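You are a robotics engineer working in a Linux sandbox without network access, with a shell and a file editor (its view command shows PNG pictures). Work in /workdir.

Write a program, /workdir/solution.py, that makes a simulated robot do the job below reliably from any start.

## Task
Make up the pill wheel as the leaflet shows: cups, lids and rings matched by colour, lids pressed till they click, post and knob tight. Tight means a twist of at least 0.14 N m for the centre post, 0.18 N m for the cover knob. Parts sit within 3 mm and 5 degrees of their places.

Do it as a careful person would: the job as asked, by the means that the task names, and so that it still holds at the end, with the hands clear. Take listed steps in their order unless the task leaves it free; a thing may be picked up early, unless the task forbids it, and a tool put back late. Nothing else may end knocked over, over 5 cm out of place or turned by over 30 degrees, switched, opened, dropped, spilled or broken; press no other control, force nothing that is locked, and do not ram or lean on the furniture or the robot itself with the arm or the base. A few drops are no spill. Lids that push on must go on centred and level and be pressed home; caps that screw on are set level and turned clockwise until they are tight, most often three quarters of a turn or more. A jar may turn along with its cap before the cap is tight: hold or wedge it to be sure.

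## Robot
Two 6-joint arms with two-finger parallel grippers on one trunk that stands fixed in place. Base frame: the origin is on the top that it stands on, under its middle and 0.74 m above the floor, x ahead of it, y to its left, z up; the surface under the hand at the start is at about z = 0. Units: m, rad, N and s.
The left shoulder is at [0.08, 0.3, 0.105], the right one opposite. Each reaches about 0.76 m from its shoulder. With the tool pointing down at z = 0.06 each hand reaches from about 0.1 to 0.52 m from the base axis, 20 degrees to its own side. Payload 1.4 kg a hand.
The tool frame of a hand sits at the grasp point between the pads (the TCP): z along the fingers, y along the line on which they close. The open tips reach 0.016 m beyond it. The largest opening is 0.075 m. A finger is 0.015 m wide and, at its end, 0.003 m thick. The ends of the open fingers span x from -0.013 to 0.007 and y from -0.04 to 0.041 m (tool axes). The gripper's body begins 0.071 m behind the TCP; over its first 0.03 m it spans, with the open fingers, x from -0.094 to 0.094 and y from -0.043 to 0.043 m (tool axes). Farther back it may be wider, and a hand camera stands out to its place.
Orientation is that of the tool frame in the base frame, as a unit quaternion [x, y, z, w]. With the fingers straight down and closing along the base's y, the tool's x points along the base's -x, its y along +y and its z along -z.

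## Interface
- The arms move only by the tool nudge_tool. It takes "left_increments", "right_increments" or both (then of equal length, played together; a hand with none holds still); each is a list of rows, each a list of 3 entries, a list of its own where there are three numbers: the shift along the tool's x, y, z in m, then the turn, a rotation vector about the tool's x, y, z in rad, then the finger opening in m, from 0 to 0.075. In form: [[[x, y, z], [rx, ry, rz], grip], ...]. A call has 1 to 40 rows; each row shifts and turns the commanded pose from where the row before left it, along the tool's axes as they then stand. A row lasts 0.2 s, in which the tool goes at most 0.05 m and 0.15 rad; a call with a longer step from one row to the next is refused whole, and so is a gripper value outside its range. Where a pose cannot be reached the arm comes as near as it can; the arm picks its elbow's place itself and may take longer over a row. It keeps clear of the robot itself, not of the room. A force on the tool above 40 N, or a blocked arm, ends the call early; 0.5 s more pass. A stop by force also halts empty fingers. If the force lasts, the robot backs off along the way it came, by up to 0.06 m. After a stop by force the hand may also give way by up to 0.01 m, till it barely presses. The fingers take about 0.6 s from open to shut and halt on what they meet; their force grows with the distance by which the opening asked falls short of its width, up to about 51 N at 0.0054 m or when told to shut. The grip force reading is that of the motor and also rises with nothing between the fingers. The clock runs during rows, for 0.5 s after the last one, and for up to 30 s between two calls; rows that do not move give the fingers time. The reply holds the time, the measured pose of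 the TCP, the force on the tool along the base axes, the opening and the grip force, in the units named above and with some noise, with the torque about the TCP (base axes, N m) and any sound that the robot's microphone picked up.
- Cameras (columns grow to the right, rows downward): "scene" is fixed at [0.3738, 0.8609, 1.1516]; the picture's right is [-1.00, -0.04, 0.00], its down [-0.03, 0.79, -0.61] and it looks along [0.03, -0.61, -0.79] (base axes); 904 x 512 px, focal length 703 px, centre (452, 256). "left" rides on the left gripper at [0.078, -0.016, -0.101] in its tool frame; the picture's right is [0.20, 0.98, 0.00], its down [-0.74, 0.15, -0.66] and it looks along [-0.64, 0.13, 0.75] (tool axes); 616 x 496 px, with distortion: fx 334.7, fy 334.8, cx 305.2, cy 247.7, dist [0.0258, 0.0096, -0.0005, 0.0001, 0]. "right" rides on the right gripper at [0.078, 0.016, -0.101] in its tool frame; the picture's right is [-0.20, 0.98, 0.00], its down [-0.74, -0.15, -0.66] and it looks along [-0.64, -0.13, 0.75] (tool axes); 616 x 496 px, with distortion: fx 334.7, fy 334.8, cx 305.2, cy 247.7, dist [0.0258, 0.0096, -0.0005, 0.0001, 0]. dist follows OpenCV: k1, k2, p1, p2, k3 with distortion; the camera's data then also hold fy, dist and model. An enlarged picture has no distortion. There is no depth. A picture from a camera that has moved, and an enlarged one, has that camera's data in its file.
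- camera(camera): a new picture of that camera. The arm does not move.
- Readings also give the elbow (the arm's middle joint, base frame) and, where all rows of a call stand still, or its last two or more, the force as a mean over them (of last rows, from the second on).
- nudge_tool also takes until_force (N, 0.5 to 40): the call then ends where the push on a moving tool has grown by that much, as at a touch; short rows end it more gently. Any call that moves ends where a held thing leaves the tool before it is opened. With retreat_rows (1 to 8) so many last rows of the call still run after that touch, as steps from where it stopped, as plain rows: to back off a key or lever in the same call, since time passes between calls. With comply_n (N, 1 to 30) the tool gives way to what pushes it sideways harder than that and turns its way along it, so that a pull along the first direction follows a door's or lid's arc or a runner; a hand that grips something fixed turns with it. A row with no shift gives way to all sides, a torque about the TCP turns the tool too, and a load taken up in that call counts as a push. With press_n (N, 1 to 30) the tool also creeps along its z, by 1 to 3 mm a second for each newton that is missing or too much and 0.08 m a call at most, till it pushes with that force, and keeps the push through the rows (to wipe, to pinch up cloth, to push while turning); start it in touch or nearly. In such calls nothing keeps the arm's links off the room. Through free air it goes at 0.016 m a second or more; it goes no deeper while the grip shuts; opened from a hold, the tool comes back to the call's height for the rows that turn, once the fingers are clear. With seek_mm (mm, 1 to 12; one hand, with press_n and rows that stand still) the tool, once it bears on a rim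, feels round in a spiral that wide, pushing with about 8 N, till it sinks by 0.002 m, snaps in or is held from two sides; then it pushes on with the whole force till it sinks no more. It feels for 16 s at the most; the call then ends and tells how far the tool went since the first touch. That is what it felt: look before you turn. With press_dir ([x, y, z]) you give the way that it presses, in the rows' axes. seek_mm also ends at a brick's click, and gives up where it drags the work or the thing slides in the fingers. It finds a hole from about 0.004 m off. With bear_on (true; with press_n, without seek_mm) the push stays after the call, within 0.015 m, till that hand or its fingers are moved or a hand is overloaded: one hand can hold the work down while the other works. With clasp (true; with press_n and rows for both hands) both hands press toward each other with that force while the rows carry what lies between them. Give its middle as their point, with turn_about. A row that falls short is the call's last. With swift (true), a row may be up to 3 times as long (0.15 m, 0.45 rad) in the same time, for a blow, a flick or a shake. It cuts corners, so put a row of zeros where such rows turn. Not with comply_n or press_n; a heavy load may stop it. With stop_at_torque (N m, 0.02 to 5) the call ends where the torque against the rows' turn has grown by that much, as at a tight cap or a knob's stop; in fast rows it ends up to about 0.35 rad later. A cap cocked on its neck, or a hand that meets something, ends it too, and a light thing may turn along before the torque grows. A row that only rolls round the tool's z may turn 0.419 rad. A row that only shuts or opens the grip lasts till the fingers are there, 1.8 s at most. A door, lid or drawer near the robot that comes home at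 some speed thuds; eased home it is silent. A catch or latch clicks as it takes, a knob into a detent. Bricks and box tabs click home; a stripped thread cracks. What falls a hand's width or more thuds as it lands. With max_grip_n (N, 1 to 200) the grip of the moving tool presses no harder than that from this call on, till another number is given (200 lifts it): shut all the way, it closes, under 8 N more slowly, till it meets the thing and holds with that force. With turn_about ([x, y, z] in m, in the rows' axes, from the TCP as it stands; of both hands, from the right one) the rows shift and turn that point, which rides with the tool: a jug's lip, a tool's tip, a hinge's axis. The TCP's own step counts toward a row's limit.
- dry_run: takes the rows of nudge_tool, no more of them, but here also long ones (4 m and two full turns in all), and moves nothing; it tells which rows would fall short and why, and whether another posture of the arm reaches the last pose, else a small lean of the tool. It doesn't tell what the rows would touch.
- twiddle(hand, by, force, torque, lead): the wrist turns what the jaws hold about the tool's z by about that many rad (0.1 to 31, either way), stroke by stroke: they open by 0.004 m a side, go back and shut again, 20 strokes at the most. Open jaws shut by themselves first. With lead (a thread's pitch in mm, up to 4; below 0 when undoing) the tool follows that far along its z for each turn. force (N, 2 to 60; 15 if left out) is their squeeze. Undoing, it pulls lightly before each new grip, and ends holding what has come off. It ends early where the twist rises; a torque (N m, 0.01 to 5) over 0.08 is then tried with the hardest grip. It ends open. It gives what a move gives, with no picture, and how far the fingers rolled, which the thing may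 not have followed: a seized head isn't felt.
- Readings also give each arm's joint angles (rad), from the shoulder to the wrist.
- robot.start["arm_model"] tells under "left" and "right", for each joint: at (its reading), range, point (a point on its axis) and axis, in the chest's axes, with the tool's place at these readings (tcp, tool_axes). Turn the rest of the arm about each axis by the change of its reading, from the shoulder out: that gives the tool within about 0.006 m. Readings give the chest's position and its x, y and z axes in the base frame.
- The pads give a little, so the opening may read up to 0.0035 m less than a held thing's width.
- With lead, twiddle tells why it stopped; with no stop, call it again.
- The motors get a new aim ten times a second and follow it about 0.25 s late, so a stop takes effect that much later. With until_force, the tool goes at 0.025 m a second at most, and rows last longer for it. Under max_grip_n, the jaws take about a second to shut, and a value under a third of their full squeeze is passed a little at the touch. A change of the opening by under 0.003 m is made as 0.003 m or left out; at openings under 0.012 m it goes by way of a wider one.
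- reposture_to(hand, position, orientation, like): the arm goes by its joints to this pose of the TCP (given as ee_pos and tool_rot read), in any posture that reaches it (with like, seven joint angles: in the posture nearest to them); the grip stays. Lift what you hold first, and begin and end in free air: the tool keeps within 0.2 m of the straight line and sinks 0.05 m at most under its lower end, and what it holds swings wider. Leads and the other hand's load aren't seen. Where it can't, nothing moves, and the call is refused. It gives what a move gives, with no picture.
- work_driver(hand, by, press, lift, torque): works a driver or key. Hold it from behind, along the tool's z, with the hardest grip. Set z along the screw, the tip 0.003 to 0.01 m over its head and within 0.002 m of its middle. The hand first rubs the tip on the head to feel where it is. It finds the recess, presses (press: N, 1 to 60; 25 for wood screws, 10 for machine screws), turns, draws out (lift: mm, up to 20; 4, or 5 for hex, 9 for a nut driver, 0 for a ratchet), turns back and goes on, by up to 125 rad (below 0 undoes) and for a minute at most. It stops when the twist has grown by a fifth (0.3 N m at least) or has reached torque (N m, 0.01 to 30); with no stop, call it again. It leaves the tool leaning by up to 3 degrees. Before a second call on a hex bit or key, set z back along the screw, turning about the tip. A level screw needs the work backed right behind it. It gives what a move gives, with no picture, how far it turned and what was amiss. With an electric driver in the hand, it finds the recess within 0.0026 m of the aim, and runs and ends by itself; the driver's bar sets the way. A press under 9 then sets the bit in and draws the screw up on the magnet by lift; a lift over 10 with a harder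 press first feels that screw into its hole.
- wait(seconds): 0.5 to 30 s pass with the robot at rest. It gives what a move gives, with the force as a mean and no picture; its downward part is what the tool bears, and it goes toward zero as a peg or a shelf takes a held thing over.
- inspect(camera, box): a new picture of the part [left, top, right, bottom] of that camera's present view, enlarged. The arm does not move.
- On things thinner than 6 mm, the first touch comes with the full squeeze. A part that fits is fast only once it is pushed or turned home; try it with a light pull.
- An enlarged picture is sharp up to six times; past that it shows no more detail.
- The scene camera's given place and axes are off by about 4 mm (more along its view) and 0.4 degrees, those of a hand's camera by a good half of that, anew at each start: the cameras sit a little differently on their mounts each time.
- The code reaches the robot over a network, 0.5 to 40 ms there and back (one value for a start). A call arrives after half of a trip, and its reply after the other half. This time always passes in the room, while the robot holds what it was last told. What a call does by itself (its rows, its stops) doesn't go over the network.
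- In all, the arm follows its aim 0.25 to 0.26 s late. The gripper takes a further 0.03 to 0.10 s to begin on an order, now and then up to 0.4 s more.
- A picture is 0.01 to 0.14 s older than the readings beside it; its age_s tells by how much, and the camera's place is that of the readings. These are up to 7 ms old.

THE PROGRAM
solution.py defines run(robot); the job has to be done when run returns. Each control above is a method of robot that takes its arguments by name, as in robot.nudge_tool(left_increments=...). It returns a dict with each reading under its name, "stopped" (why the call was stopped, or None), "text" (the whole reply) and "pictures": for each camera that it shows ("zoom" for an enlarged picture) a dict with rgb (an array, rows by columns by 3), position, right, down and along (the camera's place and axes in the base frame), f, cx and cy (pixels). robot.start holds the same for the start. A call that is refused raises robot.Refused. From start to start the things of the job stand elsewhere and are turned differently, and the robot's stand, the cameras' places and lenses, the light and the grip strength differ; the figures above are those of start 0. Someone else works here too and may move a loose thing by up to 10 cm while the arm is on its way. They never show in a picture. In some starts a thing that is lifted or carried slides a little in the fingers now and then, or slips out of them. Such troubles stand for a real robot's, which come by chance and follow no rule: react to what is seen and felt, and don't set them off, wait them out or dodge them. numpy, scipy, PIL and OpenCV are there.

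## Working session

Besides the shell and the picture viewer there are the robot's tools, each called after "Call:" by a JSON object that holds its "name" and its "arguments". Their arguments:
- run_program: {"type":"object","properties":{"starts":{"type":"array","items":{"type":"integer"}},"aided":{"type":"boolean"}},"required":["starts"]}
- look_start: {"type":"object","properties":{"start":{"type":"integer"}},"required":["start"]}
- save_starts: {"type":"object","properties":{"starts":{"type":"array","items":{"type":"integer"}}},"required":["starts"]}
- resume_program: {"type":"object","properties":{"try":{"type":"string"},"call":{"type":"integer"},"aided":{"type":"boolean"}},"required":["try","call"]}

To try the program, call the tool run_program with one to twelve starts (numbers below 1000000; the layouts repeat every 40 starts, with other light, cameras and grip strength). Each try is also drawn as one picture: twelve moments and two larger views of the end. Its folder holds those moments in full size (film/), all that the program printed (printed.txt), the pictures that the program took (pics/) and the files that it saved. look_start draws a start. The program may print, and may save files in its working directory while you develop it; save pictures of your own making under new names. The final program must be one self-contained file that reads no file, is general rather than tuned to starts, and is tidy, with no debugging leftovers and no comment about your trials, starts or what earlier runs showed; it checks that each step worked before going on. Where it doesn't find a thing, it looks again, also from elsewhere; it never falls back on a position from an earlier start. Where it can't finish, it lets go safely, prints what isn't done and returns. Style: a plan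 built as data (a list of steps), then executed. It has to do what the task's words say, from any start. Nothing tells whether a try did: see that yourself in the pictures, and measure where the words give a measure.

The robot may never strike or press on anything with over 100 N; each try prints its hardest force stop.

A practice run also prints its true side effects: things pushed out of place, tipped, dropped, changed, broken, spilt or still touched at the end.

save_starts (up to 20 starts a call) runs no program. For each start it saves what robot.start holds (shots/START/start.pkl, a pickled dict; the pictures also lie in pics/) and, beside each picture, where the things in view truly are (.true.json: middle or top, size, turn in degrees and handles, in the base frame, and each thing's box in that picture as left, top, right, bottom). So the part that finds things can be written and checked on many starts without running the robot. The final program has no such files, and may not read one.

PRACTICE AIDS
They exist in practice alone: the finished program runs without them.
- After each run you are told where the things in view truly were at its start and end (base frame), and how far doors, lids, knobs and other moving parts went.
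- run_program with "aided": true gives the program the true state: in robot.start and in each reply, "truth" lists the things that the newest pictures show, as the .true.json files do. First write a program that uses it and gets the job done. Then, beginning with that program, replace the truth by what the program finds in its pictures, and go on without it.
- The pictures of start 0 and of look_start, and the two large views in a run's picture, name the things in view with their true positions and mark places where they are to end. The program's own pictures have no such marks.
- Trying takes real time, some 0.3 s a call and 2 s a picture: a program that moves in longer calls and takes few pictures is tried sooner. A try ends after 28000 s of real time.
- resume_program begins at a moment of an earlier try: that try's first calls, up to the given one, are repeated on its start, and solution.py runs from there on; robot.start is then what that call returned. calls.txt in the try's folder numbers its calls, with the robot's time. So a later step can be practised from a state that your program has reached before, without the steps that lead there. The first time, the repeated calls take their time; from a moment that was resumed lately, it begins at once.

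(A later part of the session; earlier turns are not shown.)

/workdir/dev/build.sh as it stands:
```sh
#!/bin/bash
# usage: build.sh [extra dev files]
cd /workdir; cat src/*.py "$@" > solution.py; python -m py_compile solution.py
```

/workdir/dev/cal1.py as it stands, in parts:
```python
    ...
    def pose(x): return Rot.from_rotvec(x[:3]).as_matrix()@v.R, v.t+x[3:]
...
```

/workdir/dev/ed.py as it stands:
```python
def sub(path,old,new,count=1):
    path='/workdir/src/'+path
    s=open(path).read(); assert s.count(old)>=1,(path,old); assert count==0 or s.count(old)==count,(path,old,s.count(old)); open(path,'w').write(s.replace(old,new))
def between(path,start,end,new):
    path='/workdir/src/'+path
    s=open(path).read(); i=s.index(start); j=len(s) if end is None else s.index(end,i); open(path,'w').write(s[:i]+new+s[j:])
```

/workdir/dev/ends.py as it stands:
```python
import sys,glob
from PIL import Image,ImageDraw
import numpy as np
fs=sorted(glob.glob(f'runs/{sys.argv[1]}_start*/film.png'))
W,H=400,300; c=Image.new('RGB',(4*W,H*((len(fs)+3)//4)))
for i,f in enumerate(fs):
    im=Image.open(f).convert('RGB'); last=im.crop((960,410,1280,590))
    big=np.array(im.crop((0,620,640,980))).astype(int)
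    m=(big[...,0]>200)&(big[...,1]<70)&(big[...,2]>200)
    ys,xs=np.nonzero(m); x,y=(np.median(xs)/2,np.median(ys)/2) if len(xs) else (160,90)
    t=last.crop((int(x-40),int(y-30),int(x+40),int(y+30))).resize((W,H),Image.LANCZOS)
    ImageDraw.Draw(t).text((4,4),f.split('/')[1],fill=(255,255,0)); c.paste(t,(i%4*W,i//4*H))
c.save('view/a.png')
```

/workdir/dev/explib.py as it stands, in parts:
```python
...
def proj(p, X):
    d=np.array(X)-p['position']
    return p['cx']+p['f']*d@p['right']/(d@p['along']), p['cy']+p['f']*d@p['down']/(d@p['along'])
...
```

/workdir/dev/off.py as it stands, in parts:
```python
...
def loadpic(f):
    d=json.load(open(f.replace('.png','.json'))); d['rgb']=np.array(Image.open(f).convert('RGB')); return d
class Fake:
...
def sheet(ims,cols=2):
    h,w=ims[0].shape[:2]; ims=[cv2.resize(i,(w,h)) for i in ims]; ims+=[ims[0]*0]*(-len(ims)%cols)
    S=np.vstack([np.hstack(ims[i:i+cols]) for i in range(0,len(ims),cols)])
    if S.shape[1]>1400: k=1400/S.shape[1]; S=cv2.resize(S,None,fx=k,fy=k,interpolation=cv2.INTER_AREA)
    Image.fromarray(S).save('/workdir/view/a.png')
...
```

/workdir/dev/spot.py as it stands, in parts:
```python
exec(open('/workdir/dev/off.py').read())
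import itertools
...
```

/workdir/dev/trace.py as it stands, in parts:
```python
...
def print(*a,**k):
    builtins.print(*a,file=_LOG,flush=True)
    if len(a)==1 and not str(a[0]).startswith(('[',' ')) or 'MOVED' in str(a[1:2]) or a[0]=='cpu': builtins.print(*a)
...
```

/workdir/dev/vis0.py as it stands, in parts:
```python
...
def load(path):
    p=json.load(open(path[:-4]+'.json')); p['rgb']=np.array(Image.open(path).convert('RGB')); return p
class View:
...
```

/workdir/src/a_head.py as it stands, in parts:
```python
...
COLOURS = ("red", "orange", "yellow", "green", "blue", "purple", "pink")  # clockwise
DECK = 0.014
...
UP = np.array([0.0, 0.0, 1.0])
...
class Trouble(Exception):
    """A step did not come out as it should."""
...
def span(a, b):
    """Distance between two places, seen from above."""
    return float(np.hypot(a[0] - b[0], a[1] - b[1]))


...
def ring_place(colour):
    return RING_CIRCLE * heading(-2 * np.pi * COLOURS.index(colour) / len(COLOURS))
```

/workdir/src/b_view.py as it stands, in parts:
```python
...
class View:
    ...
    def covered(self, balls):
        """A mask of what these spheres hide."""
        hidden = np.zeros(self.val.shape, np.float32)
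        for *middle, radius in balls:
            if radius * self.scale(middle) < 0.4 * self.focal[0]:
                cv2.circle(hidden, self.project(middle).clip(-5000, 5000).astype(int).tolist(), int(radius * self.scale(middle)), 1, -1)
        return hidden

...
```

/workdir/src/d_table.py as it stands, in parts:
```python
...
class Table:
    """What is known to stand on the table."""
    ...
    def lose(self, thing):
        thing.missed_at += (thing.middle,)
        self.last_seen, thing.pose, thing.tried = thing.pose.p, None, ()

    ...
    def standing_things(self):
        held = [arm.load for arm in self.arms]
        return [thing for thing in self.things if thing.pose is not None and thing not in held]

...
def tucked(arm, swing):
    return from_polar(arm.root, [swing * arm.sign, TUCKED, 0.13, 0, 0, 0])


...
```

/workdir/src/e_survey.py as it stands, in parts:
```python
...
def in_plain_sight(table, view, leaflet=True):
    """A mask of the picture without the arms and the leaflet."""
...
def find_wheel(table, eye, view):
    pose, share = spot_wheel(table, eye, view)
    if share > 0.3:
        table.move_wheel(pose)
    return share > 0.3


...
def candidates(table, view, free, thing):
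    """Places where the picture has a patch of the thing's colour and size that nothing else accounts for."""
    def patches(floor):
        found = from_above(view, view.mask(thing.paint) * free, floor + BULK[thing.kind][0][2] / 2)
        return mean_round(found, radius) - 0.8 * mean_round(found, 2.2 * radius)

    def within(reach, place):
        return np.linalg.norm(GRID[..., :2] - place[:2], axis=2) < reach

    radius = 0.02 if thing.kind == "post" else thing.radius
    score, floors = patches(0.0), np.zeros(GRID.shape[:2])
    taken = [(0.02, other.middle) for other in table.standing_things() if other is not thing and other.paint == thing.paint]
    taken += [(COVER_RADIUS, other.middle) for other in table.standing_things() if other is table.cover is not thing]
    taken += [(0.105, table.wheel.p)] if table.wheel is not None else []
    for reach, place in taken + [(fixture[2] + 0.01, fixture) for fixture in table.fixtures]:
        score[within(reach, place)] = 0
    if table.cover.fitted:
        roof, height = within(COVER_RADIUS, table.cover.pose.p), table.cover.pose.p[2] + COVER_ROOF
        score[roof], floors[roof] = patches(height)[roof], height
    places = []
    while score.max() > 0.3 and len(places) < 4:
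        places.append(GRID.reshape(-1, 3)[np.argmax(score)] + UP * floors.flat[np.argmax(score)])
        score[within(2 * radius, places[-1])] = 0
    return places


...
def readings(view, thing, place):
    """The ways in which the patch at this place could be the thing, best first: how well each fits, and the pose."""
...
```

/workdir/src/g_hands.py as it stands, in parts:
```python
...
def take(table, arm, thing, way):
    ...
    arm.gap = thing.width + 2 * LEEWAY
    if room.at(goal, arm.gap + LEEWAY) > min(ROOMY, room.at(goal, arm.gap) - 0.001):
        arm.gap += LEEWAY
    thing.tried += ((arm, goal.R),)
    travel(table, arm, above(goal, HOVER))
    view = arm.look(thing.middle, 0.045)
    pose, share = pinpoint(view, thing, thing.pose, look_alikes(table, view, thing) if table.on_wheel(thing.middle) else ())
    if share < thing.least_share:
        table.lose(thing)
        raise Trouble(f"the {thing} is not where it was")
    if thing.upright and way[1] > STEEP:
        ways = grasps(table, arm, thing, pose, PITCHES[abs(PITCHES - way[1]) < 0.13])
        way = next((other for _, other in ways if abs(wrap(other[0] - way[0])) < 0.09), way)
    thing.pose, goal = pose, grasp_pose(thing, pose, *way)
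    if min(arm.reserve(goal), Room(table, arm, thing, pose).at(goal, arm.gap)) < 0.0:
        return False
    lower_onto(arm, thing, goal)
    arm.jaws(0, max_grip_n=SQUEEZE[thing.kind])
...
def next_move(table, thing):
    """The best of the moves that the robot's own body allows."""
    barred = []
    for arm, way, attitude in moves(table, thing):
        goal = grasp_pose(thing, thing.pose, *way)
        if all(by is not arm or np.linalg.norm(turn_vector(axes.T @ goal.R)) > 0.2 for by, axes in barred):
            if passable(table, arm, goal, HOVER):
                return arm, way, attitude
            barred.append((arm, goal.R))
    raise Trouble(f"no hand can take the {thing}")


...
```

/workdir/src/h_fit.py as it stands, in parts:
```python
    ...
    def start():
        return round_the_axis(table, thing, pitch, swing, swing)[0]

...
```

View /workdir/view/a.png

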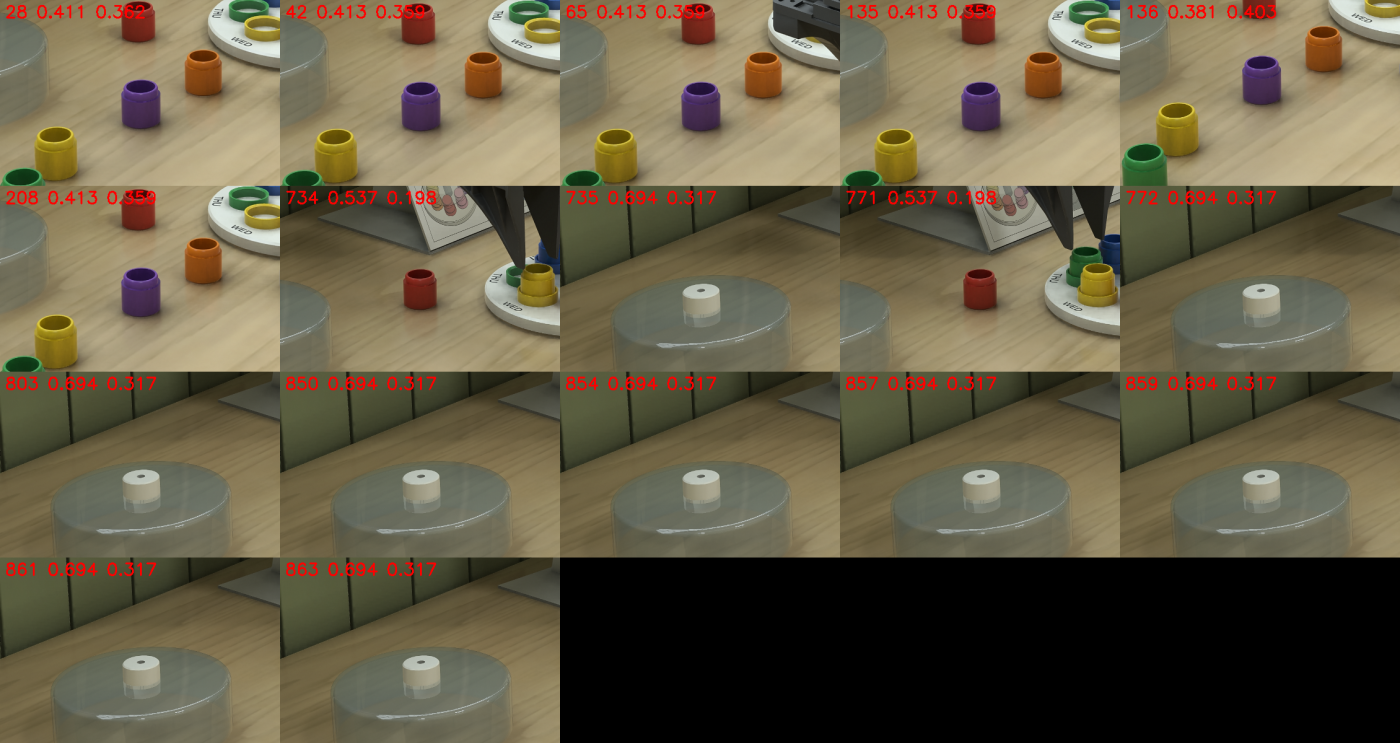

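```bash
cd /workdir && cat > /tmp/a.py <<'E'
exec(open('/workdir/dev/off.py').read())
ims=[]
fs=sorted(glob.glob('/workdir/runs/069_start6026/pics/*.png'),key=lambda f:int(f.split('/')[-1].split('_')[0]))
sc=json.load(open('/workdir/runs/069_start6026/pics/000_scene.json'))['position']
out=[]
for f in fs:
    n=int(f.split('/')[-1].split('_')[0])
    if 'zoom' in f and n<734:
        v=View(loadpic(f)); ray=v.pose.R@np.append((v.size/2-v.centre)/v.focal,1); p=v.pose.p+ray*(0.006-v.pose.p[2])/ray[2]
        scene=np.linalg.norm(v.pose.p-sc)<0.01
        if p[1]<0.05:
            out.append(f"{n}{'s' if scene else 'h'}({p[0]:.2f},{p[1]:.2f})")
            im=(v.rgb*255).astype(np.uint8).copy(); im=cv2.resize(im,(452,300)); cv2.putText(im,out[-1],(8,28),0,1.0,(255,0,0),2); ims.append(im)
print(*out)
sheet(ims[:42],6)
E
python /tmp/a.py
```

```text
20s(0.52,-0.02) 44s(0.43,-0.06) 209s(0.42,0.03) 211s(0.44,-0.06) 238h(0.35,-0.07) 239h(0.33,-0.03) 240h(0.39,-0.11) 249h(0.43,-0.00) 256h(0.38,-0.20) 257h(0.45,-0.13) 311h(0.20,-0.07) 356h(0.35,-0.30) 365h(0.50,0.04) 402h(0.28,0.01) 406h(0.27,0.01) 414h(0.27,0.01)
```

View /workdir/view/a.png

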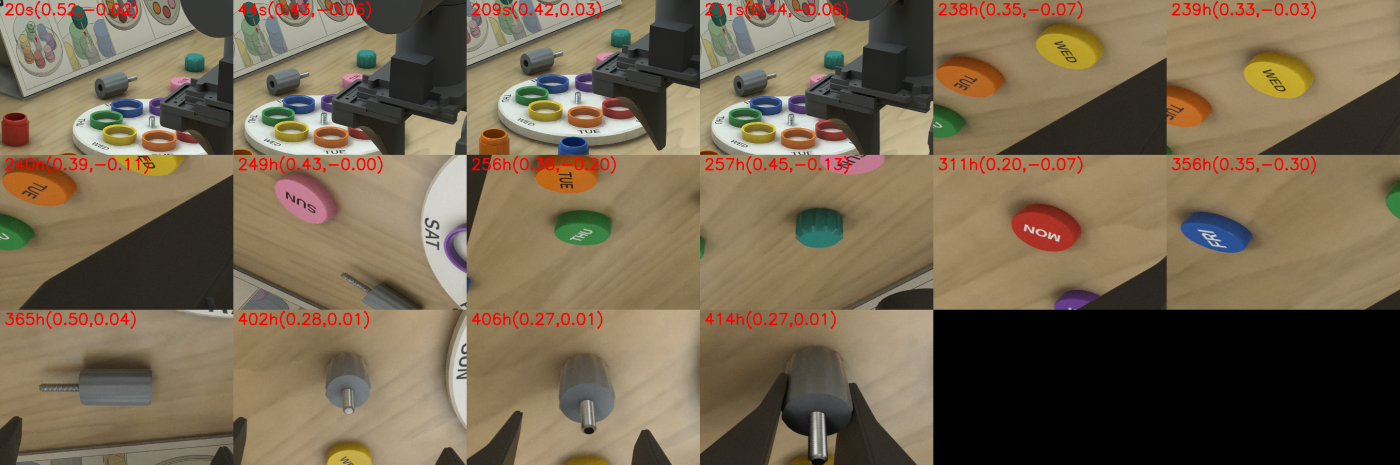

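```bash
cd /workdir && cat > /tmp/d.py <<'E'
exec(open('/workdir/dev/off.py').read())
R='/workdir/runs/069_start6026/pics/'
class F(Fake):
    def __init__(s):
        Fake.__init__(s,26); s.start=dict(s.start); s.start['pictures']={k:loadpic(R+f'000_{k}.png') for k in('scene','left','right')}
table=Table(F())
fs=sorted(glob.glob(R+'20?_scene.png')); print(fs)
view=View(loadpic(fs[-1]),table.scene.gains)
class Eye:
    def look(s,*a): return View(loadpic(R+'209_zoom.png'),table.scene.gains)
for a in table.arms: a.reading=tucked(a,2.4)
print(find_wheel(table,Eye(),view),table.wheel.p*1000)
free=in_plain_sight(table,view)
for place in candidates(table,view,free,table.lids['purple']):
    print(place*1000,[(round(s,2),p.p*1000) for s,p in readings(Eye().look(),table.lids['purple'],place)])
E
python /tmp/d.py; python - <<'E'
exec(open('/workdir/dev/ed.py').read())
sub('e_survey.py','''    radius = 0.02 if thing.kind == "post" else thing.radius
''','''    if table.wheel is not None and thing.paint in COLOURS:
        free = free * (1 - view.covered([[*(table.wheel @ (ring_place(thing.paint) + UP * (DECK + 0.012))), 0.027]]))
    radius = 0.02 if thing.kind == "post" else thing.radius
''')
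sub('g_hands.py','''    """The best of the moves that the robot's own body allows."""''','''    """The best of the moves that the robot's own body allows. If there is none, the thing is to be looked for anew."""''')
sub('g_hands.py','''    raise Trouble(f"no hand can take the {thing}")''','''    table.lose(thing)
    raise Trouble(f"no hand can take the {thing}")''')
E
python /tmp/d.py
```

```text
[]
[]Traceback (most recent call last):
  File "/tmp/d.py", line 8, in <module>
    view=View(loadpic(fs[-1]),table.scene.gains)
                      ~~^^^^
IndexError: list index out of range
Traceback (most recent call last):
  File "/tmp/d.py", line 8, in <module>
    view=View(loadpic(fs[-1]),table.scene.gains)
                      ~~^^^^
IndexError: list index out of range
```

```bash
cd /workdir && ls runs/069_start6026/pics | grep "scene.png" | sort -n | head -20 | tr '\n' ' '; sed -i "s/20?_scene/19?_scene/" /tmp/d.py; sed "s#exec(open('/workdir/dev/off.py').read())#exec(open('/workdir/dev/off.py').read().replace('/workdir/src/','/workdir/old/src_069/'))#" /tmp/d.py > /tmp/d0.py; python /tmp/d0.py; python /tmp/d.py
```

```text
000_scene.png 001_scene.png 010_scene.png 015_scene.png 018_scene.png 049_scene.png 117_scene.png 119_scene.png 190_scene.png 192_scene.png 215_scene.png 357_scene.png 384_scene.png 532_scene.png 551_scene.png 592_scene.png 628_scene.png 660_scene.png 697_scene.png 733_scene.png ['/workdir/runs/069_start6026/pics/190_scene.png', '/workdir/runs/069_start6026/pics/192_scene.png']
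True [363.3  138.42   1.32]
[412. 360.   0.] [(0.0, array([412., 360.,   0.]))]
[384. 396.   0.] [(0.0, array([384., 396.,   0.]))]
[412.  36.   0.] [(np.float64(0.71), array([403.34,  40.28,  -0.75]))]
['/workdir/runs/069_start6026/pics/190_scene.png', '/workdir/runs/069_start6026/pics/192_scene.png']
True [363.3  138.42   1.32]
[412. 360.   0.] [(0.0, array([412., 360.,   0.]))]
[384. 396.   0.] [(0.0, array([384., 396.,   0.]))]
```

```bash
cd /workdir && python - <<'E'
exec(open('/workdir/dev/ed.py').read())
sub('g_hands.py','''If there is none, the thing is to be looked for anew."""''','''If there is none, what lies there is looked for anew."""''')
sub('g_hands.py','''    table.lose(thing)
    raise Trouble(f"no hand can take the {thing}")''','''    place = thing.middle
    for other in table.standing_things():
        if not other.fitted and span(other.middle, place) < other.radius + thing.radius:
            table.lose(other)
    raise Trouble(f"no hand can take the {thing}")''')
E
dev/build.sh && cp -r src old/src_070 && python dev/ends.py 069
```

```text
(no output)
```

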